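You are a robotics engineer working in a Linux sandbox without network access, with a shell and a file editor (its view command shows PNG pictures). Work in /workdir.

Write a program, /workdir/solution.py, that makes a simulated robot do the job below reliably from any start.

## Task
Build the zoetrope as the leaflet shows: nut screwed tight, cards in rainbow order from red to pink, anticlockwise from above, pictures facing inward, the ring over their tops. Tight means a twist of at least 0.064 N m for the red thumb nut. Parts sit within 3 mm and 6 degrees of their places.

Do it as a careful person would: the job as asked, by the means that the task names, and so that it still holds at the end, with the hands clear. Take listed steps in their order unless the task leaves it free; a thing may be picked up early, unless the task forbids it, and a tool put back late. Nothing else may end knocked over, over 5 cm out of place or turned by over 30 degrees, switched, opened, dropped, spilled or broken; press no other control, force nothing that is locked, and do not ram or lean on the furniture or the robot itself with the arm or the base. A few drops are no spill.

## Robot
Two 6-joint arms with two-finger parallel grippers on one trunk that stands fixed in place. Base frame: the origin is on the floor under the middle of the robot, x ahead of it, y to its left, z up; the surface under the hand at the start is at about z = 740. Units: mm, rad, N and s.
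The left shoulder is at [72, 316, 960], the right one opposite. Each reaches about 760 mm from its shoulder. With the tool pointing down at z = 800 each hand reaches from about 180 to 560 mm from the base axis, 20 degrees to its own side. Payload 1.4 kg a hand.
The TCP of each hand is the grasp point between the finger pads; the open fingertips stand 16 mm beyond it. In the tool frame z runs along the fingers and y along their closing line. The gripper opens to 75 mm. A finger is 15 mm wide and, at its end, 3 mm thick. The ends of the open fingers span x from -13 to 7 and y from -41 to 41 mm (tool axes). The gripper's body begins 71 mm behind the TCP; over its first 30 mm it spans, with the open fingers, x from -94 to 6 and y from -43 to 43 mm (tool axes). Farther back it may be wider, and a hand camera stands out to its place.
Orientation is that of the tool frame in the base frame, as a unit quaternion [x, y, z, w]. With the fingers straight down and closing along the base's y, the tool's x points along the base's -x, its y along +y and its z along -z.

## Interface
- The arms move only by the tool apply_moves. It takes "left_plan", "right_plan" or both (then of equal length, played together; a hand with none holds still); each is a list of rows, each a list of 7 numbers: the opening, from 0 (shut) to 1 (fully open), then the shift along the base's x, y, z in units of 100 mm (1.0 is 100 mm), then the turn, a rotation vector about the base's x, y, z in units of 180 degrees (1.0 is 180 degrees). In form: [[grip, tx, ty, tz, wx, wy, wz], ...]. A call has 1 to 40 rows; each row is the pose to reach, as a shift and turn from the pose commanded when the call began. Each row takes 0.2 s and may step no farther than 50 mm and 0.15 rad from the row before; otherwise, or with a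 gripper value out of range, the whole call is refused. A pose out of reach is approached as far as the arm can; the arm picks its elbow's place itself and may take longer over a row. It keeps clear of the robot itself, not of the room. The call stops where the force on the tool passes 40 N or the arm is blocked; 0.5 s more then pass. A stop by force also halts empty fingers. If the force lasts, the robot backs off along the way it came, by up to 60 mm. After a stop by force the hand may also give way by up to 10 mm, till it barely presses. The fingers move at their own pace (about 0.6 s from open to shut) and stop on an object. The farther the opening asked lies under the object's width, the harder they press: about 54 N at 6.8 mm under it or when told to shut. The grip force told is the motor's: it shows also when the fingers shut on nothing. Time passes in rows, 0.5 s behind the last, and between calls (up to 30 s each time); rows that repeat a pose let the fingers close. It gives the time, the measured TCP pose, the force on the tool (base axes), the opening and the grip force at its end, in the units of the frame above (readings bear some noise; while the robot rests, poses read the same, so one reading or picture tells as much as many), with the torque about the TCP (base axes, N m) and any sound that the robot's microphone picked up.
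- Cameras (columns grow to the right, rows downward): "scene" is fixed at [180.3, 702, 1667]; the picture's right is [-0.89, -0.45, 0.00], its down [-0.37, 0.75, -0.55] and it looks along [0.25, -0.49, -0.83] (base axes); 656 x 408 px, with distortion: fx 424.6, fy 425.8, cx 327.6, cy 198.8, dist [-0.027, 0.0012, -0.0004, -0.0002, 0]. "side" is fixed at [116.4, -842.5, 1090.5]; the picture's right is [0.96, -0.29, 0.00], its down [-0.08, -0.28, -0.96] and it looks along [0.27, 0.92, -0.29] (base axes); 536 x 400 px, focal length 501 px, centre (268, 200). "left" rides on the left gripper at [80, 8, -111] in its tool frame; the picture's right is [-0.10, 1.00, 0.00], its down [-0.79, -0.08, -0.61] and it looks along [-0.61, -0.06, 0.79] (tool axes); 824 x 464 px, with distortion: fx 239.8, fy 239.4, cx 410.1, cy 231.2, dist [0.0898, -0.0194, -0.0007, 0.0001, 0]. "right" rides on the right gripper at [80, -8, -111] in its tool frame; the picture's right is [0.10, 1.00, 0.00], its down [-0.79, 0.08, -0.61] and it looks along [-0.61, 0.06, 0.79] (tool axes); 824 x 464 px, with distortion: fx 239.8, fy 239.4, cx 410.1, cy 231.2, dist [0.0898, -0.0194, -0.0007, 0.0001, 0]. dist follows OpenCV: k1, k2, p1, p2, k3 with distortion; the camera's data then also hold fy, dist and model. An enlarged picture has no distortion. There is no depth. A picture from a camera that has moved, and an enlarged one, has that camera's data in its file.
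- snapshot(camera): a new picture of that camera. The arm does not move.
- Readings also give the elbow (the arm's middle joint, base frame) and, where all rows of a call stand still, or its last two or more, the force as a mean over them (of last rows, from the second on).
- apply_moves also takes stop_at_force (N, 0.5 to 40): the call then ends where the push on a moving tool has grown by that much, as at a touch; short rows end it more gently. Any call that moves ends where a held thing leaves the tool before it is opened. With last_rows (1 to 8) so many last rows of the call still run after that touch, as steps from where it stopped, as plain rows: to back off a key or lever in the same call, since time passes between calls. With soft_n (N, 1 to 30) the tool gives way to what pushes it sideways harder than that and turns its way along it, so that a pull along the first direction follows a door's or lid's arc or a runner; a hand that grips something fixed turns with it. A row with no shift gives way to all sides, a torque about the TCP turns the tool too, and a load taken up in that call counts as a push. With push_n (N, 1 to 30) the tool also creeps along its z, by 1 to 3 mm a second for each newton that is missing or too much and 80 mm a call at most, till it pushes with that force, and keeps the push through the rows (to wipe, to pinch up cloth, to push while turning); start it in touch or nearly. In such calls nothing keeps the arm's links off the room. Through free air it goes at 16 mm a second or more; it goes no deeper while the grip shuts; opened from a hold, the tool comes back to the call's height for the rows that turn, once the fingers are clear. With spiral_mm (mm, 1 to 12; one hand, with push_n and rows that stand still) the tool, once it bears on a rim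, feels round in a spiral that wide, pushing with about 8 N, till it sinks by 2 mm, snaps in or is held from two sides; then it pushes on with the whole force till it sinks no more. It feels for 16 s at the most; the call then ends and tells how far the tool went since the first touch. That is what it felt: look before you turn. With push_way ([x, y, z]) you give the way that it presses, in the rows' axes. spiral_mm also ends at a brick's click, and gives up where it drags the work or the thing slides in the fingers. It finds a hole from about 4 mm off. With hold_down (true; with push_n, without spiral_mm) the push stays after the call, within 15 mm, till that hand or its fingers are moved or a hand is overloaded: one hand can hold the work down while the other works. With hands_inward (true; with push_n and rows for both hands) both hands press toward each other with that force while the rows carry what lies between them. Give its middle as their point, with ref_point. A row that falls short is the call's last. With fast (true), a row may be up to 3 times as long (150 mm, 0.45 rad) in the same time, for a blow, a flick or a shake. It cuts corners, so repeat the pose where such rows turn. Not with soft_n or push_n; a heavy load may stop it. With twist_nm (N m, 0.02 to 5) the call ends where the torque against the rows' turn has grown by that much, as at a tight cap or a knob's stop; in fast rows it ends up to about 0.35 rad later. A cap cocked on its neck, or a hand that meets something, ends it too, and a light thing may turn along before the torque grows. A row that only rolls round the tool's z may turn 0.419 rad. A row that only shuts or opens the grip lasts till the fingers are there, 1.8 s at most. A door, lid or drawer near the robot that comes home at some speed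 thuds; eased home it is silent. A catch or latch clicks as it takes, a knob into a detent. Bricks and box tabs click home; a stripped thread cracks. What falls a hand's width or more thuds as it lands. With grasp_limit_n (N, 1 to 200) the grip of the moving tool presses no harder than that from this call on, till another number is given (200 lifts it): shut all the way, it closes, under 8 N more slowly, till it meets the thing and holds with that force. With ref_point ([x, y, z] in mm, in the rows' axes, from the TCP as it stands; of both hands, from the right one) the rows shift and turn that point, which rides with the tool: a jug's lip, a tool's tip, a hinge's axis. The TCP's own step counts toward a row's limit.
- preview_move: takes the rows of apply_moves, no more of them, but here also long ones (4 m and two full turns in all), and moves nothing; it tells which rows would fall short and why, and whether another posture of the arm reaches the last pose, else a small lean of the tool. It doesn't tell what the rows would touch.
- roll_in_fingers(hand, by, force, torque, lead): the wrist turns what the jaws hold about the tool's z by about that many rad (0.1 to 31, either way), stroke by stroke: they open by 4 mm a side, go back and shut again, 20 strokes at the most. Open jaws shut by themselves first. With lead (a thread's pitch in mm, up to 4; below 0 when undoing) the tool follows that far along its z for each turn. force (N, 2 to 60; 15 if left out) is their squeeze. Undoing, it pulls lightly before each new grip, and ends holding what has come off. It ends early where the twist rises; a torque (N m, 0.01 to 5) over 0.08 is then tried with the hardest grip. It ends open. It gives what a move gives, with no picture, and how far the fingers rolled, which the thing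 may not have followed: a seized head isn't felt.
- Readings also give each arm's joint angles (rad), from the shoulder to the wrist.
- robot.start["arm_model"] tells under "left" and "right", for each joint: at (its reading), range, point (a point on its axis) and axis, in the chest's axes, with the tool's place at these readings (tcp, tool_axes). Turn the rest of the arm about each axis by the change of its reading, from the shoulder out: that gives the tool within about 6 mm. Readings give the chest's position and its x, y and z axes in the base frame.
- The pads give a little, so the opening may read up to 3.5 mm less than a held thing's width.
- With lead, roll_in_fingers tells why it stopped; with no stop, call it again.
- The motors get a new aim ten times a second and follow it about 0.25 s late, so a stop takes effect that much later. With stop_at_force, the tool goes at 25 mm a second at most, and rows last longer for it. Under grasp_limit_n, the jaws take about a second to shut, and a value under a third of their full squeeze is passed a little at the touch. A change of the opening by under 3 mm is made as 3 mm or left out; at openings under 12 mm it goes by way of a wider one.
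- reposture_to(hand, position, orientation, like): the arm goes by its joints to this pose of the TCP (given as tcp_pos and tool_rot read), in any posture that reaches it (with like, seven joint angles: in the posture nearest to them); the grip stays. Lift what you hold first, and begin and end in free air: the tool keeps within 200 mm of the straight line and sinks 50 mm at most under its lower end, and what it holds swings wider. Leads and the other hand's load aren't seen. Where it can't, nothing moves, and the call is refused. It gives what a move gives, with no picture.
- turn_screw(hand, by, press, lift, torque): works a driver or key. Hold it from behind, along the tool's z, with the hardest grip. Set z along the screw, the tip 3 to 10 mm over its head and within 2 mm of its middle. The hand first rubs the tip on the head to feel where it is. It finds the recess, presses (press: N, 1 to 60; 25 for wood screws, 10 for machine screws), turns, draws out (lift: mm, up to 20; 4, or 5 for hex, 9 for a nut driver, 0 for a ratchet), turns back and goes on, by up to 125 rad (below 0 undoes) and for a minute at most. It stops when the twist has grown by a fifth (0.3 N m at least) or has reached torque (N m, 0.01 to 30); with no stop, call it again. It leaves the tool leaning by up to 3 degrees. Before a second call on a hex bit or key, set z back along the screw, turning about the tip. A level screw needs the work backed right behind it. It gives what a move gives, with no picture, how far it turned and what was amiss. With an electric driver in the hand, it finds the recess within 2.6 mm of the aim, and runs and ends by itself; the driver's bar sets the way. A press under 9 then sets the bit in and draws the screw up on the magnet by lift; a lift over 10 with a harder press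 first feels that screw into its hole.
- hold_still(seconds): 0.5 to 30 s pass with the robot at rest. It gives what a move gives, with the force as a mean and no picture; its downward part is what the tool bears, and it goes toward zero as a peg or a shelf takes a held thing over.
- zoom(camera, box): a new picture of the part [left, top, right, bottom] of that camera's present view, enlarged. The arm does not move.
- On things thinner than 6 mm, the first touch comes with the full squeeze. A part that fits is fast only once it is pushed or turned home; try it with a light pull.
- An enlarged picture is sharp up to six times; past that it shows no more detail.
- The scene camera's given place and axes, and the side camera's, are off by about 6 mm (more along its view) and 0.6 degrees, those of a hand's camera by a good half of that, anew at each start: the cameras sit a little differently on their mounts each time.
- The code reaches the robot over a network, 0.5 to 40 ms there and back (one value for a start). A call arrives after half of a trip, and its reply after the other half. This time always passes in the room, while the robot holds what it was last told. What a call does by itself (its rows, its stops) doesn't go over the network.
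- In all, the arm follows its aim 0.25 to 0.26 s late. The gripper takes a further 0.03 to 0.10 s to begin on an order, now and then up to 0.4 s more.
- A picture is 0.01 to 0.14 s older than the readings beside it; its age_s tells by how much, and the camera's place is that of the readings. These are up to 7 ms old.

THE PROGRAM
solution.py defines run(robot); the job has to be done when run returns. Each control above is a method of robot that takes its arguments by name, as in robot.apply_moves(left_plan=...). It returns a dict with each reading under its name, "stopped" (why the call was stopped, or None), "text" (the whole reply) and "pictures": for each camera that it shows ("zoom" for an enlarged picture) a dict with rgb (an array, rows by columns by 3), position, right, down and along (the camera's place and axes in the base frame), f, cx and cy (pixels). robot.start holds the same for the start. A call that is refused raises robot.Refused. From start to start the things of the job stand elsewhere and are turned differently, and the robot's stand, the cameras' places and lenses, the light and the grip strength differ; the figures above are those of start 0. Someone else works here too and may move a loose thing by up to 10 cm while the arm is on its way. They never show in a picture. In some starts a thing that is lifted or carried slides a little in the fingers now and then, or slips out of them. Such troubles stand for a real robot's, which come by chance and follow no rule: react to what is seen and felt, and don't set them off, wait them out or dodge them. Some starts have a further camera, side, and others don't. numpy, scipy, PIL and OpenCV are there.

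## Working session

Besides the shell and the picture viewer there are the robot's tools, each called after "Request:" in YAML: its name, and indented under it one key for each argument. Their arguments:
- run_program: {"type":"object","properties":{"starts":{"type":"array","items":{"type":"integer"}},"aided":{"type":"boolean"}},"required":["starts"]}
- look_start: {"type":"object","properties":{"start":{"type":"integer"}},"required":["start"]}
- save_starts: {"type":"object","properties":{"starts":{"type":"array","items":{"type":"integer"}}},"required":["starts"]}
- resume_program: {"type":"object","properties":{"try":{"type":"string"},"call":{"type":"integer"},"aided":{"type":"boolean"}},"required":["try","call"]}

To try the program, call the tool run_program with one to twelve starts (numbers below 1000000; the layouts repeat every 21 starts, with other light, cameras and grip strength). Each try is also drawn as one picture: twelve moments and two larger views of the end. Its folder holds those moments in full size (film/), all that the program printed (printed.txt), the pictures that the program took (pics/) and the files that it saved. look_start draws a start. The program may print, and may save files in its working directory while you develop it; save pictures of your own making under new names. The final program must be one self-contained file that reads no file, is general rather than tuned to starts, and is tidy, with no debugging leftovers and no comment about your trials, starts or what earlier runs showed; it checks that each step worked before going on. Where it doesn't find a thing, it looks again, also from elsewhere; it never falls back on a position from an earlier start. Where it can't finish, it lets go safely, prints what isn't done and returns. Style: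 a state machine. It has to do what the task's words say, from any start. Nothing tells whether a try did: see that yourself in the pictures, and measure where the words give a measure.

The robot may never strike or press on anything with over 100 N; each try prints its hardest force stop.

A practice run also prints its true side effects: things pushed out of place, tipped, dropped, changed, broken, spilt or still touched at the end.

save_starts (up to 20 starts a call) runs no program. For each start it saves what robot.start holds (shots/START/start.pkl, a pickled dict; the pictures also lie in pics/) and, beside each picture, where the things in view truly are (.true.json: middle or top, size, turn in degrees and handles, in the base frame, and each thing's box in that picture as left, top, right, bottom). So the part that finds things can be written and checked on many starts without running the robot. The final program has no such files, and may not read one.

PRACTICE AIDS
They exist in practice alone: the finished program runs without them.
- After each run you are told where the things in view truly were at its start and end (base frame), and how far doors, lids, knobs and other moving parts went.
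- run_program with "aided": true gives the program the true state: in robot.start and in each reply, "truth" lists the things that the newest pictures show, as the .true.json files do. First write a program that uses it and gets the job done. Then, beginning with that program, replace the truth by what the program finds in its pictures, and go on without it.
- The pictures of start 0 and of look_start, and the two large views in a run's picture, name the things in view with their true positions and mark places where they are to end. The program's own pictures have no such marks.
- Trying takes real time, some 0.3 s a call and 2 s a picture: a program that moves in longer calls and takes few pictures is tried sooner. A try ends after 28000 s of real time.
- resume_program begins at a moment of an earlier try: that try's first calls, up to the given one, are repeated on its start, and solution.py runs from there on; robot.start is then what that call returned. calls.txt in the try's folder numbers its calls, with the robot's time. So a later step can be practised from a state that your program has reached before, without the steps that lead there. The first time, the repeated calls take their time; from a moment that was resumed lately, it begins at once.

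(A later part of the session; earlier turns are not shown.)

View /workdir/tmp/m.png

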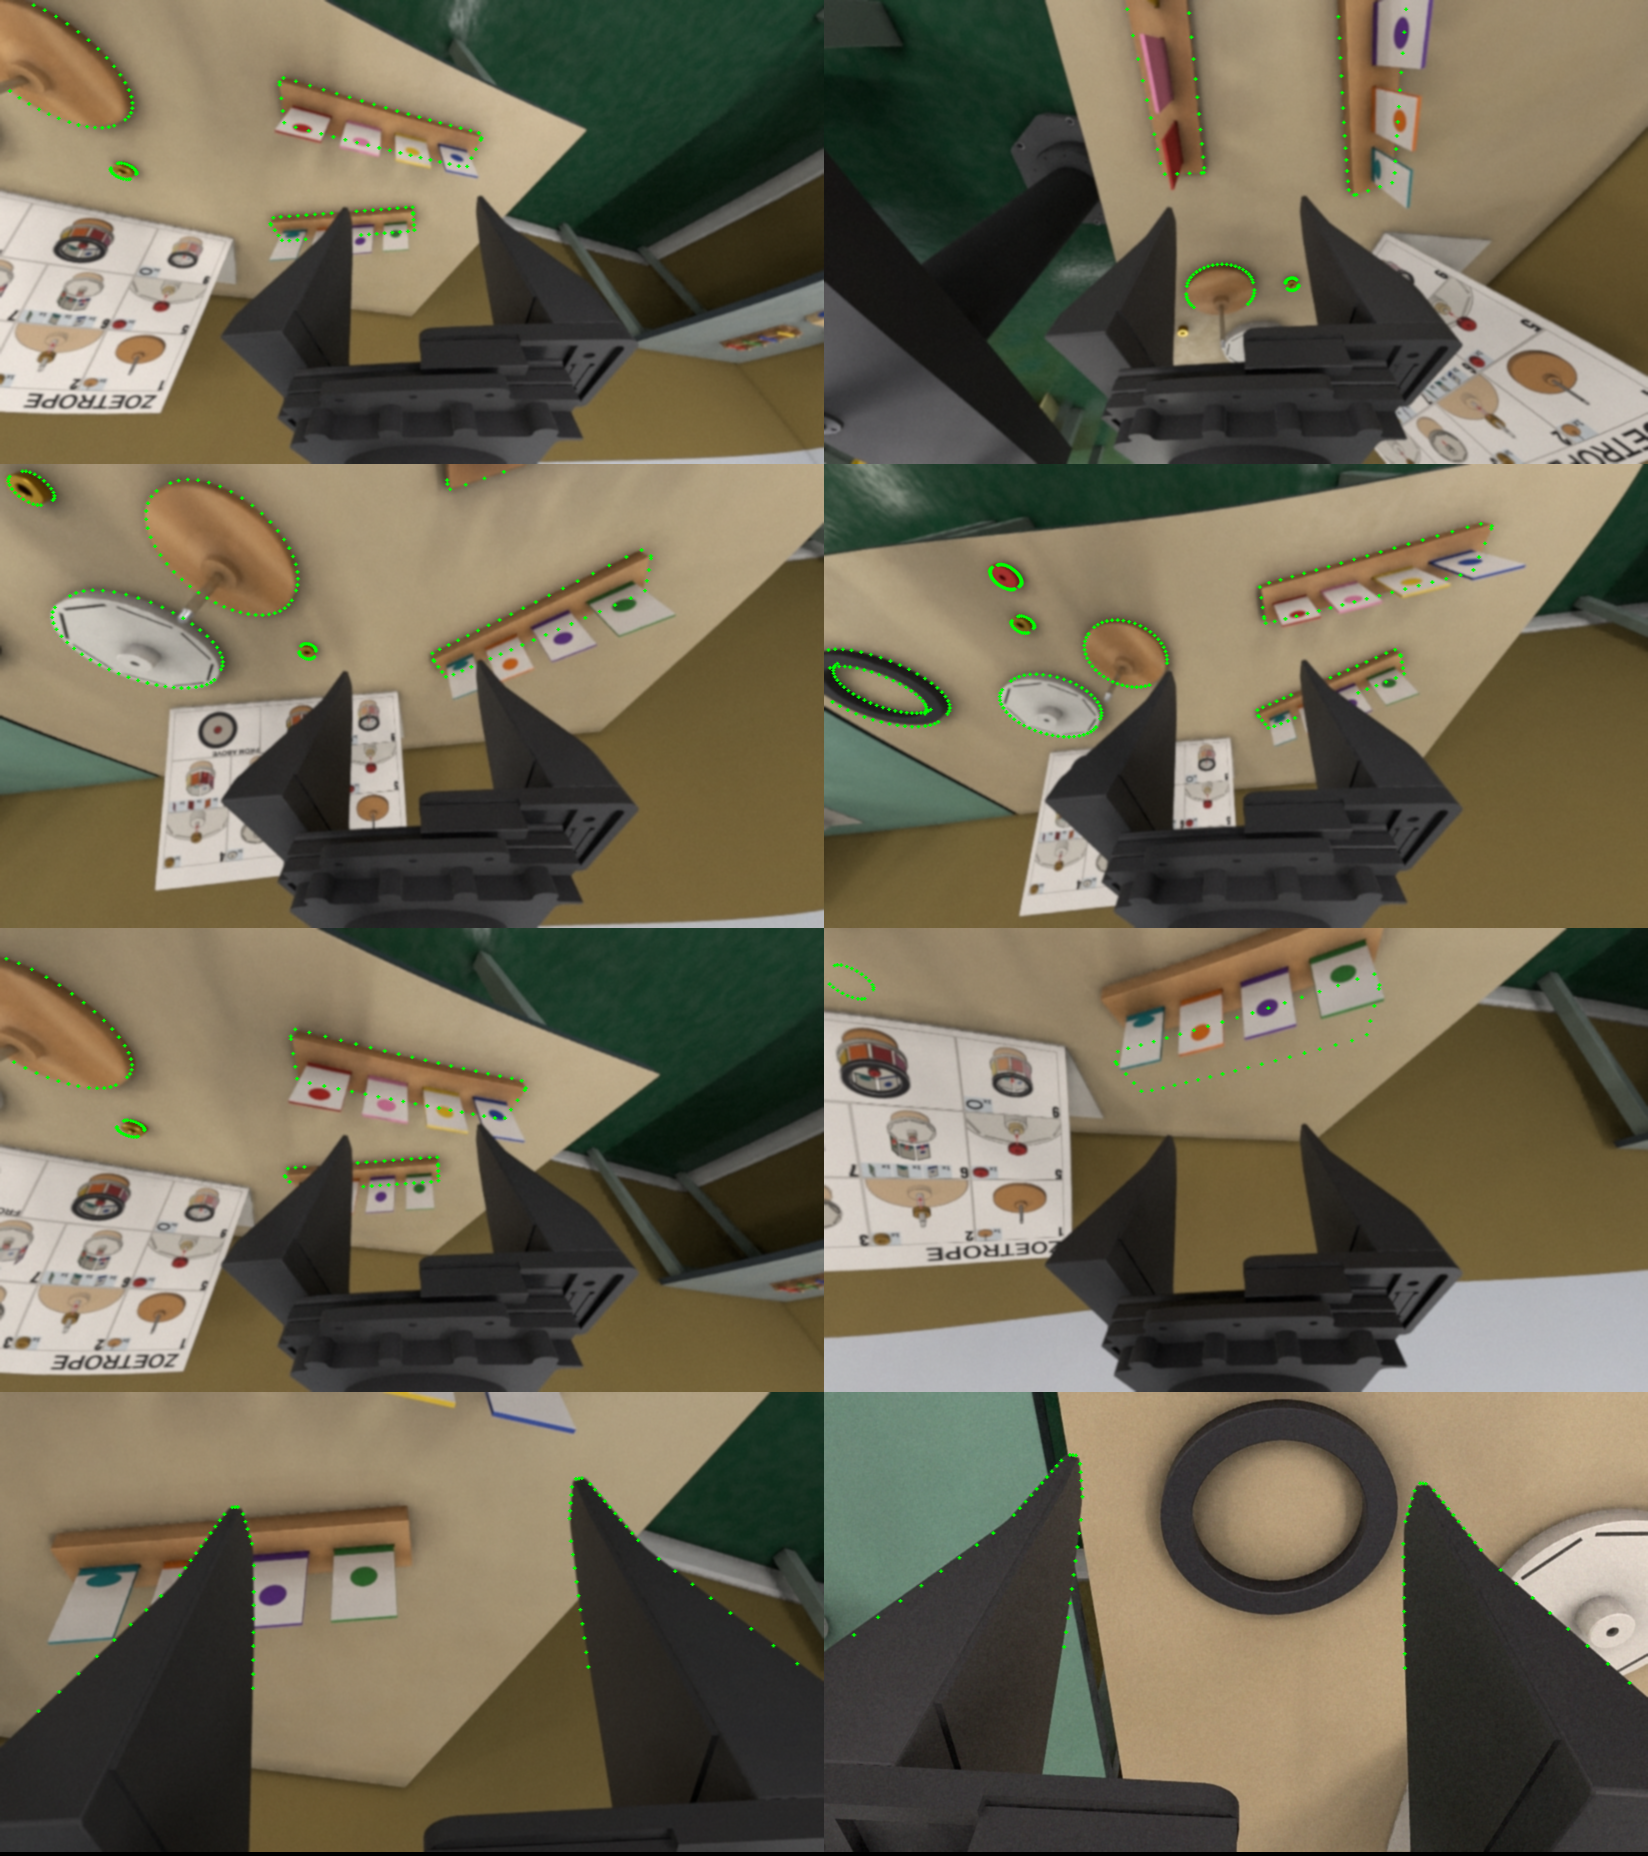

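```bash
cd /workdir; wc -l src/*.py; ls runs | tail -20
```

```text
   127 src/00_head.py
   330 src/10_arm.py
   256 src/20_picture.py
   150 src/25_shapes.py
   191 src/30_chart.py
   137 src/40_calibration.py
   255 src/50_bench.py
   279 src/55_hands.py
   235 src/58_workshop.py
   540 src/60_job.py
  2500 total
032_start10
032_start11
032_start17
032_start18
032_start2
032_start3
032_start4
032_start7
032_start8
032_start9
033_start4
034_start4
035_start4
036_start4
037_start11
037_start12
037_start15
037_start17
037_start4
038_start4
```

```bash
cd /workdir; cat src/00_head.py src/10_arm.py
```

```text
"""Builds the zoetrope of the leaflet with two soft arms and their hand cameras.

The program surveys the table, calibrates both arms on what it sees, and then runs a
state machine through the leaflet's steps. Every pick and every fit is aimed by a
close look and checked afterwards. Units are mm, rad and N, in the base frame.
"""
import collections
import contextlib
import functools
import itertools
import math

import cv2
import numpy as np
from scipy.optimize import linear_sum_assignment
from scipy.spatial import ConvexHull

DEG = math.pi / 180
TABLE = 740.0
UP = np.array([0.0, 0.0, 1.0])


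class Trouble(Exception):
    """A step did not work out."""


# ---------------------------------------------------------------- rigid motions

def turn(vector):
    """Rotation matrix of a rotation vector."""
    return cv2.Rodrigues(np.array(vector, float))[0]


def turn_vector(matrix):
    """Rotation vector of a rotation matrix."""
    axis = np.array([matrix[2, 1] - matrix[1, 2], matrix[0, 2] - matrix[2, 0],
                     matrix[1, 0] - matrix[0, 1]]) / 2
    sine, cosine = np.linalg.norm(axis), (np.trace(matrix) - 1) / 2
    if sine < 1e-4 and cosine < 0:
        return cv2.Rodrigues(np.array(matrix))[0].ravel()
    return axis * (math.atan2(sine, cosine) / sine) if sine > 1e-12 else axis


def frame(position=(0, 0, 0), rotation=None):
    """4 x 4 pose from a position and a rotation matrix."""
    pose = np.eye(4)
    pose[:3, 3] = position
    if rotation is not None:
        pose[:3, :3] = rotation
    return pose


def upright(x, y, z=TABLE, yaw=0.0):
    return frame((x, y, z), turn((0, 0, yaw)))


def inverse(pose):
    return np.linalg.inv(pose)


def carry(pose, points):
    """Points given in a frame, as seen from outside it."""
    return np.asarray(points, float) @ pose[:3, :3].T + pose[:3, 3]


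def shifted(pose, shift):
    return frame(shift) @ pose


def raised(pose, height):
    return shifted(pose, height * UP)


def tipped(point, angle):
    """A turn about the line along x through a point."""
    return frame(point, turn((angle, 0, 0))) @ frame(-np.asarray(point))


def nudge(step):
    """Pose of a small motion given as shift and rotation vector."""
    return frame(step[:3], turn(step[3:6]))


def into_frame(pose):
    """Matrix that turns a small motion of a frame into one of a frame at `pose` within it."""
    rotation, skew = pose[:3, :3].T, np.cross(np.eye(3), pose[:3, 3])
    return np.block([[rotation, -rotation @ skew], [np.zeros((3, 3)), rotation]])


def difference(start, end):
    """Shift and rotation vector from one pose to another, in the outer axes."""
    return np.r_[end[:3, 3] - start[:3, 3], turn_vector(end[:3, :3] @ start[:3, :3].T)]


def blend(start, end, share):
    step = difference(start, end) * share
    return frame(start[:3, 3] + step[:3], turn(step[3:]) @ start[:3, :3])


def heading(vector):
    return math.atan2(vector[1], vector[0])


def wrap(angle, period=2 * math.pi):
    return (angle + period / 2) % period - period / 2


def apart(a, b):
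    """Level distance between two points."""
    return math.hypot(a[0] - b[0], a[1] - b[1])


def lean(pose):
    """Angle between a frame's z and the vertical."""
    return math.acos(min(1.0, pose[2, 2]))


def level(pose, z=None):
    """The upright pose nearest to another."""
    return upright(*pose[:2, 3], pose[2, 3] if z is None else z, heading(pose[:3, 0]))


def tool_axes(facing, tilt=0.0, roll=0.0):
    """Fingers down with the camera looking along `facing`, tips tilted that way, then rolled."""
    return turn((0, 0, facing)) @ turn((0, -tilt, 0)) @ turn((0, 0, roll)) @ np.diag([-1.0, 1, -1])


# ---------------------------------------------------------------- the hand's shape

TIP = 16.0
PAD_X = -1.0
FULL_OPENING = 75.0


class Hull:
    """A convex solid that tells how far points are outside it."""

    def __init__(self, corners):
        self.corners = np.array(corners, float)
        self.planes = np.unique(ConvexHull(self.corners).equations.round(4), axis=0)

    def distance(self, points):
        return (points @ self.planes[:, :-1].T + self.planes[:, -1]).max(-1)

    def hides(self, eye, points, margin):
        """Which points are behind the solid, grown by a margin, for an eye outside it."""
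        start, end = (p @ self.planes[:, :-1].T + self.planes[:, -1] - margin for p in (eye, points))
        crossing = start / (start - end + 1e-9)
        enters = np.where(start > 0, np.where(end < 0, crossing, 1), 0).max(-1)
        return enters < np.where((start <= 0) & (end > 0), crossing, 1).min(-1)


def box_corners(*spans):
    return np.array(list(itertools.product(*spans)), float)


def finger_corners(opening):
    """Corner sets of the tips and roots of both fingers, in the tool frame."""
    sections = [(TIP, -7.1, 2.9), (-11.2, -30.0, 7.8), (-58.0, -70.0, 28.0)]
    levels = [box_corners((back, 5.5), (opening / 2, opening / 2 + thick), (z,))
              for z, back, thick in sections]
    return [np.vstack(levels[i:i + 2]) * (1, side, 1) for side in (-1, 1) for i in (0, 1)]


def body_corners(opening):
    wide = max(45.0, opening / 2 + 30)
    return box_corners((-94, 7), (-wide, wide), (-101, -57))


@functools.lru_cache(maxsize=None)
def hand_solids(opening):
    """The hand as convex solids: fingers, body, wrist, camera and its bar."""
    rest = [box_corners((-90, 0), (-45, 45), (-260, -100)),
            box_corners((62, 108), (-24, 24), (-140, -96)),
            box_corners((0, 70), (-14, 14), (-130, -108))]
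    return [Hull(c) for c in finger_corners(opening) + [body_corners(opening)] + rest]


# ---------------------------------------------------------------- one arm

JOINTS = [0, 1, 3, 4, 5, 6]
LEAST_ELBOW = 0.35
# Spread of the calibration terms: joint zeros, mount shift and turn, sag, camera turn, tool shift.
FAULT_SPREAD = np.r_[[2 * DEG] * 6, [8.0] * 3, [1 * DEG] * 3, [0.5 * DEG] * 3,
                     [0.35 * DEG] * 3, [1.0] * 3]
USUAL_SAG = np.array([0.2, 0.6, 0.5]) * DEG
JOINT_STIFFNESS = np.array([400, 400, 400, 10, 10, 10]) * 1000.0


def quaternion_matrix(quaternion):
    x, y, z, w = np.array(quaternion, float) / np.linalg.norm(quaternion)
    skew = np.array([[0, -z, y], [z, 0, -x], [-y, x, 0]])
    return np.eye(3) + 2 * w * skew + 2 * skew @ skew


def nearest_rotation(matrix):
    u, _, vt = np.linalg.svd(np.array(matrix, float))
    return u @ vt


class Arm:
    """Kinematics, calibration, motion and camera of one arm.

    `chain` gives poses as the robot reads them, `tool` where the fingers truly are.
    """

    def __init__(self, robot, name):
        self.robot, self.name = robot, name
        model, chest = robot.start["arm_model"][name], np.array(robot.start["chest position"])
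        self.zero = np.array(model["at"])[JOINTS]
        self.limits = np.array(model["range"])[JOINTS] + (0.03, -0.03)
        self.limits[2, 0] = LEAST_ELBOW
        self.pivots = np.array(model["point"])[JOINTS] + chest
        self.axes = np.array(model["axis"])[JOINTS]
        self.axes /= np.linalg.norm(self.axes, axis=1)[:, None]
        self.home = frame(model["tcp"] + chest, nearest_rotation(model["tool_axes"]).T)
        self.base = self.pivots[0]
        self.side = math.copysign(1, self.base[1])
        self.faults = np.zeros(len(FAULT_SPREAD))
        self.read(robot.start)
        self.aim, self.grip, self.unsure = self.joints.copy(), self.opening, False
        self.lens = Picture(robot.start["pictures"][name])
        self.mount = inverse(self.chain(self.joints)[0]) @ self.lens.read_pose
        self.camera_shift = np.zeros(3)
        self.load, self.hold, self.way_out, self.parked = None, None, None, False
        self.table_tone = np.array([0.1, 0.24, 4.9])

    # -- kinematics

    def chain(self, joints):
        """Tool pose, joint axes and joint points of the ideal arm."""
        pose, axes, pivots = np.eye(4), [], []
        for axis, pivot, angle in zip(self.axes, self.pivots, joints - self.zero):
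            axes.append(pose[:3, :3] @ axis)
            pivots.append(carry(pose, pivot))
            rotation = turn(axis * angle)
            pose = pose @ frame(pivot - rotation @ pivot, rotation)
        return pose @ self.home, np.array(axes), np.array(pivots)

    def tool(self, joints, faults=None):
        """True tool pose at these joint readings."""
        faults = self.faults if faults is None else faults
        pivots = self.chain(joints)[2]
        outward = pivots[1, :2] - self.base[:2]
        levers = (pivots[5, :2] - pivots[1:4, :2]) @ outward / np.linalg.norm(outward)
        bent = joints + faults[:6] + np.r_[0, (USUAL_SAG + faults[12:15]) * levers / 400, 0, 0]
        mounting = frame(self.base) @ nudge(faults[6:12]) @ frame(-self.base)
        return mounting @ self.chain(bent)[0] @ frame(faults[18:21])

    def camera_in_tool(self, faults=None):
        faults = self.faults if faults is None else faults
        return frame(TIP * UP, turn(faults[15:18])) @ shifted(self.mount, self.camera_shift - TIP * UP)

    def solve(self, pose, seed=None, as_read=False):
        """Joint readings that bring the tool to a pose, or None where it is out of reach."""
        joints = self.first_guess(pose) if seed is None else seed.copy()
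        weights = np.array([1, 1, 1, 200, 200, 200.0])
        low, high = (-np.inf, np.inf) if as_read else self.limits.T
        last = np.inf
        for count in range(30):
            ideal, axes, pivots = self.chain(joints)
            error = difference(ideal if as_read else self.tool(joints), pose) * weights
            size = np.linalg.norm(error)
            if size < 0.02:
                return joints
            if count > 5 and size > 0.9 * last:
                break
            last = size
            jacobian = np.vstack([np.cross(axes, ideal[:3, 3] - pivots).T, axes.T]) * weights[:, None]
            step = np.linalg.solve(jacobian.T @ jacobian + 9 * np.eye(6), jacobian.T @ error)
            joints = np.clip(joints + step * min(1, 0.5 / np.abs(step).max()), low, high)
        return joints if as_read else None

    def first_guess(self, pose):
        wrist = carry(pose, (-44, 0, -200))
        joints = np.array([heading(wrist - self.base) * self.axes[0, 2], 0.6, 1.3, 1.0, math.pi / 2, 0])
        ideal, axes, _ = self.chain(joints)
        rest = ideal[:3, :3].T @ pose[:3, :3]
        roll = math.atan2(rest[1, 0] - rest[0, 1], rest[0, 0] + rest[1, 1])
        joints[5] = np.clip(roll * np.sign(axes[5] @ ideal[:3, 2]), -2, 2)
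        return joints

    def bearing(self, point):
        return heading(np.asarray(point)[:2] - self.base[:2])

    def distance(self, point):
        return apart(point, self.base)

    def polar(self, bearing, radius, z, tilt=0.0, roll=0.0, swivel=0.0):
        """A tool pose given round the arm's base; `swivel` turns the tilted tool about the vertical."""
        position = (self.base[0] + radius * math.cos(bearing), self.base[1] + radius * math.sin(bearing), z)
        return frame(position, tool_axes(bearing + swivel, tilt, roll))

    # -- readings

    def read(self, reply):
        name = self.name
        pose = frame(reply[name + "_tcp_pos"], quaternion_matrix(reply[name + "_tool_rot"]))
        self.joints = self.solve(pose, np.array(reply[name + "_joint angles"])[JOINTS], as_read=True)
        self.opening = reply[name + "_opening"]

    @property
    def pose(self):
        return self.tool(self.joints)

    @property
    def aimed(self):
        return self.tool(self.aim)

    # -- motion

    def play(self, path, grip=None, **options):
        """Runs through joint readings, one a row. Tells whether a twist that was asked for stopped it."""
        self.grip = self.grip if grip is None else grip
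        for first in range(0, len(path), 40):
            part, origin = path[first:first + 40], self.chain(self.aim)[0]
            steps = [difference(origin, self.chain(joints)[0]) for joints in part]
            rows = [[min(1.0, self.grip / FULL_OPENING), *(s[:3] / 100), *(s[3:] / math.pi)] for s in steps]
            try:
                reply = self.robot.apply_moves(**{self.name + "_plan": np.array(rows).tolist()}, **options)
            except self.robot.Refused as refusal:
                raise Trouble(f"a move of the {self.name} arm was refused: {refusal}") from None
            self.read(reply)
            self.aim = (self.joints if reply["stopped"] else part[-1]).copy()
            self.unsure |= bool(reply["stopped"])
            if reply["stopped"] and "twist_nm" in options:
                return True
            if reply["stopped"]:
                raise Trouble(f"the {self.name} arm was stopped: {reply['stopped']}")
        return False

    def paced(self, start, along, count):
        """At least `count` rows along a path from share 0 to 1, eased at both ends."""
        count = max(1, math.ceil(count))
        while True:
            times = np.arange(1, count + 1) / count
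            path = [along(t - 0.3 * math.sin(2 * math.pi * t) / (2 * math.pi)) for t in times]
            poses = [self.chain(joints)[0] for joints in [start] + path]
            steps = np.array([difference(a, b) for a, b in zip(poses, poses[1:])])
            if np.linalg.norm(steps[:, :3], axis=1).max() < 48 and np.linalg.norm(steps[:, 3:], axis=1).max() < 0.145:
                return path
            if count > 200:
                raise Trouble(f"the {self.name} arm has no smooth way")
            count = math.ceil(count * 1.2)

    def following(self, poses, seed=None):
        """Joint readings for tool poses that lie close to each other."""
        path = [self.aim if seed is None else seed]
        for pose in poses:
            path.append(self.solve(pose, path[-1]))
            if path[-1] is None:
                raise Trouble(f"the {self.name} arm cannot reach along its way")
        return path[1:]

    def line(self, goal, pace):
        """Rows of a straight move from the aimed pose; `pace` is in mm a row."""
        start, step = self.aimed, difference(self.aimed, goal)
        count = 1.3 * max(np.linalg.norm(step[:3]) / pace, np.linalg.norm(step[3:]) / min(0.12, pace / 100))
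        return self.paced(self.aim, lambda share: self.following([blend(start, goal, share)])[0], count)

    def move(self, goal, pace=12.0, grip=None):
        self.play(self.line(goal, pace), grip)

    def move_by(self, shift, pace=8.0, grip=None):
        self.move(shifted(self.aimed, shift), pace, grip)

    def back_out(self, pace=8.0):
        """Leaves the work by the way that was noted for it."""
        self.move(self.tool(self.within_reach(self.way_out, self.aim)), pace)

    def steer(self, goal, pace=8.0):
        """Moves so that the tool itself, which trails its aim, comes to a pose."""
        step, aimed = difference(self.pose, goal), self.aimed
        self.move(frame(aimed[:3, 3] + step[:3], turn(step[3:]) @ aimed[:3, :3]), pace)

    def settle(self, goal, within=0.8):
        for _ in range(3):
            step = difference(self.pose, goal)
            if np.linalg.norm(step[:3]) < within and np.linalg.norm(step[3:]) < within * DEG:
                return
            self.steer(goal)

    def swivel(self, axis, in_tool, start, end, pace, grip=None, **options):
        """Turns about the z of a frame, which lies at `in_tool` in the tool; `pace` is in rad a row."""
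        angles = np.linspace(start, end, math.ceil(abs(end - start) / pace) + 1)
        poses = [axis @ upright(0, 0, 0, angle) @ inverse(in_tool) for angle in angles]
        approach = self.line(poses[0], 8.0)
        return self.play(approach + self.following(poses[1:], approach[-1]), grip, **options)

    def pressing(self, joints, force):
        """The aim at which the soft joints, held at these readings, press the fingertips on with a force."""
        pose, axes, pivots = self.chain(joints)
        return joints + np.cross(axes, carry(pose, TIP * UP) - pivots) @ force / JOINT_STIFFNESS

    @property
    def held_up(self):
        """How far the tool stands above its aim."""
        return self.pose[2, 3] - self.aimed[2, 3]

    def within_reach(self, pose, seed=None):
        """Joint readings for a pose, tilted outward and then drawn toward the base as far as the reach demands."""
        inward = np.r_[self.base[:2] - pose[:2, 3], 0] / self.distance(pose[:3, 3])
        for tilt, pull in [(tilt, 0) for tilt in range(0, 21, 3)] + [(21, pull) for pull in range(0, 260, 15)]:
            rotation = turn(np.cross(UP, inward) * tilt * DEG) @ pose[:3, :3]
            joints = self.solve(frame(pose[:3, 3] + pull * inward, rotation), seed)
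            if joints is not None:
                return joints
        return self.aim if seed is None else seed

    def above(self, joints, height):
        pose = self.tool(joints)
        return self.within_reach(raised(pose, height - pose[2, 3]), joints) if height > pose[2, 3] else joints

    def through(self, stations, pace=38.0):
        """Rows from the aimed joint readings by way of others."""
        path = [self.aim]
        for station in stations:
            start = path[-1]
            step = difference(self.chain(start)[0], self.chain(station)[0])
            count = 1.3 * max(np.linalg.norm(step[:3]) / pace, np.linalg.norm(step[3:]) / 0.14,
                              abs(station[2] - start[2]) / 0.1)
            if count > 0.01:
                path += self.paced(start, lambda share: start + share * (station - start), count + 1)
        return path[1:]

    def go_through(self, stations, grip=None):
        """Moves through free air by way of joint readings and comes to rest, so that an unsure aim shows again."""
        self.play(self.through(stations) + stations[-1:] * 2, grip)
        if self.unsure:
            self.aim, self.unsure = self.joints.copy(), False

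    def set_grip(self, opening, **options):
        self.play([self.aim], opening, **options)

    # -- camera

    def snapshot(self):
        return self.placed(self.robot.snapshot(camera=self.name)["pictures"][self.name])

    def close_up(self, points):
        """An enlarged picture that holds these points."""
        seen = carry(inverse(self.pose @ self.camera_in_tool()), points)
        pixels = self.lens.pixels(seen)
        size = np.array([self.lens.width, self.lens.height], float)
        half = size / 2 * np.clip((np.ptp(pixels, axis=0) / size).max(), 1 / 6, 0.8)
        middle = np.clip((pixels.min(0) + pixels.max(0)) / 2, half, size - half)
        box = [int(v) for v in np.r_[middle - half, middle + half].round()]
        return self.placed(self.robot.zoom(camera=self.name, box=box)["pictures"]["zoom"])

    def placed(self, data):
        picture = Picture(data)
        picture.arm, picture.opening = self, self.opening
        picture.joints = self.solve(picture.read_pose @ inverse(self.mount), self.joints, as_read=True)
        picture.locate()
        return picture
```

```bash
cd /workdir; cat src/50_bench.py
```

```text
# ---------------------------------------------------------------- moving and looking among the things

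# Views of the survey: bearing from the arm's base toward its own side, radius, height, tilt, roll.
SURVEY = {
    "left": [(28, 360, 1000, 5, 0), (12, 450, 930, 0, -90), (0, 450, 950, 10, 0), (0, 330, 1000, 0, 0),
             (-30, 400, 925, 0, 85), (-28, 450, 950, 10, 20), (-38, 330, 990, 0, 0), (-48, 430, 930, 0, -40),
             (-22, 440, 925, 0, -80)],
    "right": [(5, 330, 1000, 0, 0), (-5, 440, 925, 0, 85), (-12, 450, 950, 10, 0), (-32, 330, 990, 0, 0),
              (-42, 470, 950, 15, -10), (-48, 430, 930, 0, -40), (-22, 440, 925, 0, -80)],
}
WELL_SEEN = 0.5
# How loosely a card stands across its plane and within it (see fit_card).
IN_RACK, IN_SLOT = ((4, 0.04, 0.025), (4, 2.5, 0.008)), ((0.5, 0.03, 0.01), (0.5, 4, 0.005))
# At this height over the table, a hand or its load clears whatever may have been put in its way.
CRUISING_HEIGHT = SPINDLE_TIP + 10


class Bench:
    """The things on the table, ways for the hands among them, and looks at them."""

    def __init__(self, arms):
        self.arms, self.things, self.unseen, self.room = arms, [], [], None

    def named(self, name):
        return [thing for thing in self.things if thing.name == name]

    def nearest_arms(self, point):
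        return sorted(self.arms, key=lambda arm: arm.distance(point))

    def holder(self, thing):
        return next((arm for arm in self.arms if arm.load in thing.group), None)

    def obstacles(self, skip=()):
        return np.vstack([np.zeros((1, 3))] + [thing.surface for thing in self.things
                                               if thing not in skip and not self.holder(thing)])

    def places(self, room, every=5):
        """Places on the table, every so many cells, that have this much of it all round them."""
        return GRID[::every, ::every][self.room[::every, ::every] > room] - 8 * UP

    # -- ways

    @staticmethod
    def gap(solids, pose, obstacles):
        """Least distance of solids that ride on a pose from the obstacles."""
        near = carry(inverse(pose), obstacles[np.linalg.norm(obstacles - pose[:3, 3], axis=1) < 280])
        return min(solid.distance(near).min(initial=100.0) for solid in solids)

    @staticmethod
    def headroom(solids, pose):
        return min(carry(pose, solid.corners)[:, 2].min() for solid in solids) - TABLE

    def travel(self, arm, goal, grip=None):
        """Takes the hand and its load to a pose by the lowest way that is clear."""
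        end = arm.solve(goal)
        if end is None:
            raise Trouble(f"the {arm.name} arm cannot reach its next pose")
        self.park(self.arms[1 - self.arms.index(arm)])
        solids, obstacles = list(hand_solids(round(max(arm.opening, grip or 0)))), self.obstacles()
        if arm.load:
            solids += [Hull(carry(arm.hold, solid.corners)) for solid in arm.load.kind.solids]

        def room(pose):
            return min(self.gap(solids, pose, obstacles), self.headroom(solids, pose) - 12)

        def slack(stations):
            poses = [arm.tool(joints) for joints in arm.through(stations, 14)]
            return min((room(pose) - min(18, *(gap + 0.15 * apart(pose[:3, 3], at) for at, gap in ends))
                        for pose in poses), default=0)

        ends, ways = [(pose[:3, 3], room(pose) - 2) for pose in (arm.aimed, goal)], []
        far = apart(arm.aimed[:3, 3], goal[:3, 3]) > 60
        heights = [pose[2, 3] + far * max(0, CRUISING_HEIGHT - self.headroom(solids, pose)) for pose in (arm.aimed, goal)]
        for lift in (0, 25, 50, 80, 110, 140, 180, 220):
            stations = [arm.above(joints, max(height, min(heights) + lift))
                        for joints, height in zip((arm.aim, end), heights)] + [end]
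            ways.append((slack(stations), stations))
            if ways[-1][0] >= 0:
                break
        least, stations = max(ways, key=lambda way: way[0])
        if least < -8:
            raise Trouble(f"the {arm.name} hand has no clear way")
        arm.parked, arm.way_out = False, None
        if far and self.headroom(solids, goal) < 60:
            arm.go_through(stations[:2], grip)
            self.glance(arm, goal[:3, 3])
            stations = stations[2:]
        arm.go_through(stations, grip)

    def park(self, arm):
        if not arm.parked:
            arm.go_through([arm.above(arm.aim, 990), arm.within_reach(arm.polar(arm.side * 45 * DEG, 300, 990))])
            arm.parked, arm.way_out = True, None

    def view(self, arm, bearing, radius, z, tilt=0.0, roll=0.0):
        """A picture from high up."""
        self.travel(arm, arm.tool(arm.within_reach(arm.polar(bearing, radius, z, tilt, roll))), FULL_OPENING)
        return arm.snapshot()

    # -- the survey

    def survey(self, aside):
        """Calibrates the arms and finds the table and all things on it, with the views turned by an angle."""
        pictures = []
        for arm in self.arms:
            for bearing, radius, z, tilt, roll in SURVEY[arm.name]:
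                pictures.append(self.view(arm, arm.side * bearing * DEG + aside, radius, z, tilt * DEG,
                                          arm.side * roll * DEG))
                if len(pictures) % 3 == 1 and not arm.camera_shift.any():
                    calibrate_fingers(arm, arm.close_up(carry(arm.pose, box_corners((-20, 8), (-62, 62), (-45, 28)))))
        for picture in pictures:
            picture.locate()
        self.things = calibrate(self.arms, pictures)
        missing = [name for name, count in {**ROUND_PARTS, "rack": 2}.items() if len(self.named(name)) < count]
        if missing:
            raise Trouble("not found: " + ", ".join(missing))
        room = table_room(pictures, self.things)
        for rack in self.named("rack"):
            arm = self.nearest_arms(rack.place)[0]
            pictures.append(self.view(arm, arm.bearing(rack.place) + aside, arm.distance(rack.place) - 70, 930, 12 * DEG))
            for along in RACK_SLOTS:
                self.things.append(Thing("card", np.eye(4)))
                self.things[-1].join(rack, frame((along, 0, RACK_FLOOR)))
        name_cards(self.named("card"), pictures, self.things)
        self.room = room

    # -- looks

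    def close_up(self, arm, thing, border=14.0):
        """An enlarged picture of a thing, without what the others hide."""
        if arm.load:
            arm.load.move_to(arm.pose @ arm.hold)
        middle = thing.surface.mean(0)
        spokes = thing.surface - middle
        spokes *= 1 + border / np.linalg.norm(spokes, axis=1, keepdims=True)
        return arm.close_up(middle + spokes).screened_by(self.things, thing)

    def look(self, arm, thing, reach=8.0):
        """Corrects the pose of a thing, and of all that it stands with. Tells whether it was there."""
        picture = self.close_up(arm, thing, reach + 6)
        spread = (reach, reach, 2.0, 0.005, 0.005, 0.03 if thing.name == "rack" else 1e-4)
        fit = Fit(picture, thing.resting, thing.kind.outlines, spread, reach)
        if thing.name == "turntable" and len(thing.group) > 1 and fit.share > 0.3:
            fit = self.fit_slots(picture, thing, fit)
        if fit.share > WELL_SEEN:
            thing.move_to(fit.pose)
        return fit.share > WELL_SEEN

    @staticmethod
    def fit_slots(picture, turntable, rim):
        """Refines the fit of the mounted turntable on its empty slots."""
        cards = [thing for thing in turntable.group if thing.colour]
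        empty = [index for index in range(8)
                 if all(apart(carry(turntable.pose @ slot_pose(index), UP), card.place) > 20 for card in cards)]
        if not empty:
            return rim
        middles = np.vstack([carry(slot_pose(index), np.outer(np.linspace(-22, 22, 12), (1, 0, 0))) for index in empty])

        def brightness(yaw):
            colours, shown = picture.colours(carry(rim.pose @ upright(0, 0, 0, yaw), middles))
            return colours[shown].mean() if shown.sum() > 2 else np.inf

        for widest in (5, 22) if cards else (22,):
            guess = rim.pose @ upright(0, 0, 0, min(np.linspace(-widest, widest, 45) * DEG, key=brightness))
            slots = Fit(picture, guess, slot_outlines(empty), (1.5, 1.5, 1.5, 0.008, 0.008, 0.03), 2)
            if slots.share > WELL_SEEN:
                return slots
        return rim

    def standing_card(self, arm, card, across, within):
        """The pose in which a card is seen to stand, leaning either way in its slot, or None."""
        picture = self.close_up(arm, card)
        for tip in (0, RACK_PLAY, -RACK_PLAY):
            pose, share = fit_card(picture, card, level(card.pose) @ tipped(7 * UP, tip), across, within, 7 * UP)
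            if share > WELL_SEEN:
                return pose
        return None

    def look_at_load(self, arm):
        """Measures how the load sits in the fingers."""
        thing, picture = arm.load, self.close_up(arm, arm.load, 10.0)
        guess, pivot = picture.tool @ arm.hold, (thing.kind.floor + 6) * UP
        if thing.colour:
            pose, share = fit_card(picture, thing, guess, (0.4, 0.01, 0.003), (3, 3, 0.05), pivot)
        else:
            fit = Fit(picture, guess, thing.kind.outlines, (3, 3, 3, 0.02, 0.05, 1e-4), 5, 0.005, pivot=pivot)
            pose, share = fit.pose, fit.share
        if share < WELL_SEEN:
            raise Trouble(f"the {thing.label} does not sit well in the fingers")
        arm.hold = inverse(picture.tool) @ pose

    # -- things that are not where they were

    def glance(self, arm, place):
        """Makes sure that no part has come to lie near a place unseen."""
        chart = Chart(arm.snapshot())
        for name in ROUND_PARTS:
            loose = [thing for thing in self.named(name) if thing is thing.group[0] and not self.holder(thing)]
            for spot, _ in chart.find(KINDS[name], 0.55) if loose else ():
                if apart(spot, place) < 220 and all(apart(spot, thing.place) > 18 + thing.kind.outer / 5
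                                                    for thing in self.named(name)):
                    thing = min(loose, key=lambda thing: apart(thing.place, spot))
                    before = thing.place
                    if self.found_at(arm, thing, upright(*spot[:2])) and apart(before, thing.place) > 10:
                        raise Trouble(f"the {thing.label} has been moved")

    def found_at(self, arm, thing, pose):
        before = thing.pose
        thing.move_to(pose)
        if self.look(arm, thing, 12.0):
            return True
        thing.move_to(before)
        return False

    def find_in(self, picture, thing):
        """Seeks a thing in a wide picture. Tells whether it was found."""
        height, yaw = thing.resting[2, 3], heading(thing.pose[:3, 0])
        chart = Chart(picture, height - TABLE)
        if thing.name == "rack":
            guesses = [upright(*rack.place, yaw + wrap(heading(rack.pose[:3, 0]) - yaw, math.pi))
                       for rack in find_racks([chart], self.named("stand")[0])]
        else:
            guesses = [upright(*place[:2], height, yaw)
                       for place, _ in chart.find(thing.kind, 0.2) + chart.find(thing.kind, 0.3, False)]
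        twins = [other for other in self.named(thing.name) if other is not thing]
        return any(self.found_at(picture.arm, thing, guess)
                   for guess in [thing.resting] + sorted(guesses, key=lambda pose: apart(pose[:3, 3], thing.place))
                   if all(apart(guess[:3, 3], twin.place) > 20 or twin in thing.group for twin in twins))

    def free_arm(self, point):
        return next(arm for arm in self.nearest_arms(point) if not arm.load)

    def find_again(self, thing):
        """Looks for a thing from ever other places."""
        arm = self.free_arm(thing.place)
        for bearing, short, z in ((0, 90, 960), (14, 140, 980), (-14, 140, 980), (0, 0, 960), (35, 90, 980),
                                  (-35, 90, 980)):
            radius = np.clip(arm.distance(thing.place) - short, 230, 500)
            if self.find_in(self.view(arm, arm.bearing(thing.place) + bearing * DEG, radius, z, 12 * DEG), thing):
                return
        raise Trouble(f"the {thing.label} is not to be seen")

    def confirm(self, arm, thing):
        """Looks at a thing. If it is not there, it is noted as unseen and the step is given up."""
        if not self.look(arm, thing):
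            self.unseen.append(thing)
            raise Trouble(f"the {thing.label} is not where it was")

    def sight(self, arm, thing):
        """Confirms a thing, or a card and what it stands in. Returns the pose in which it is seen."""
        self.confirm(arm, next(base for base in thing.group if base.name in ("rack", "turntable")) if thing.colour else thing)
        pose = self.standing_card(arm, thing, *IN_RACK) if thing.colour else thing.pose
        if pose is None:
            raise Trouble(f"the {thing.label} is not in its slot")
        return pose
```

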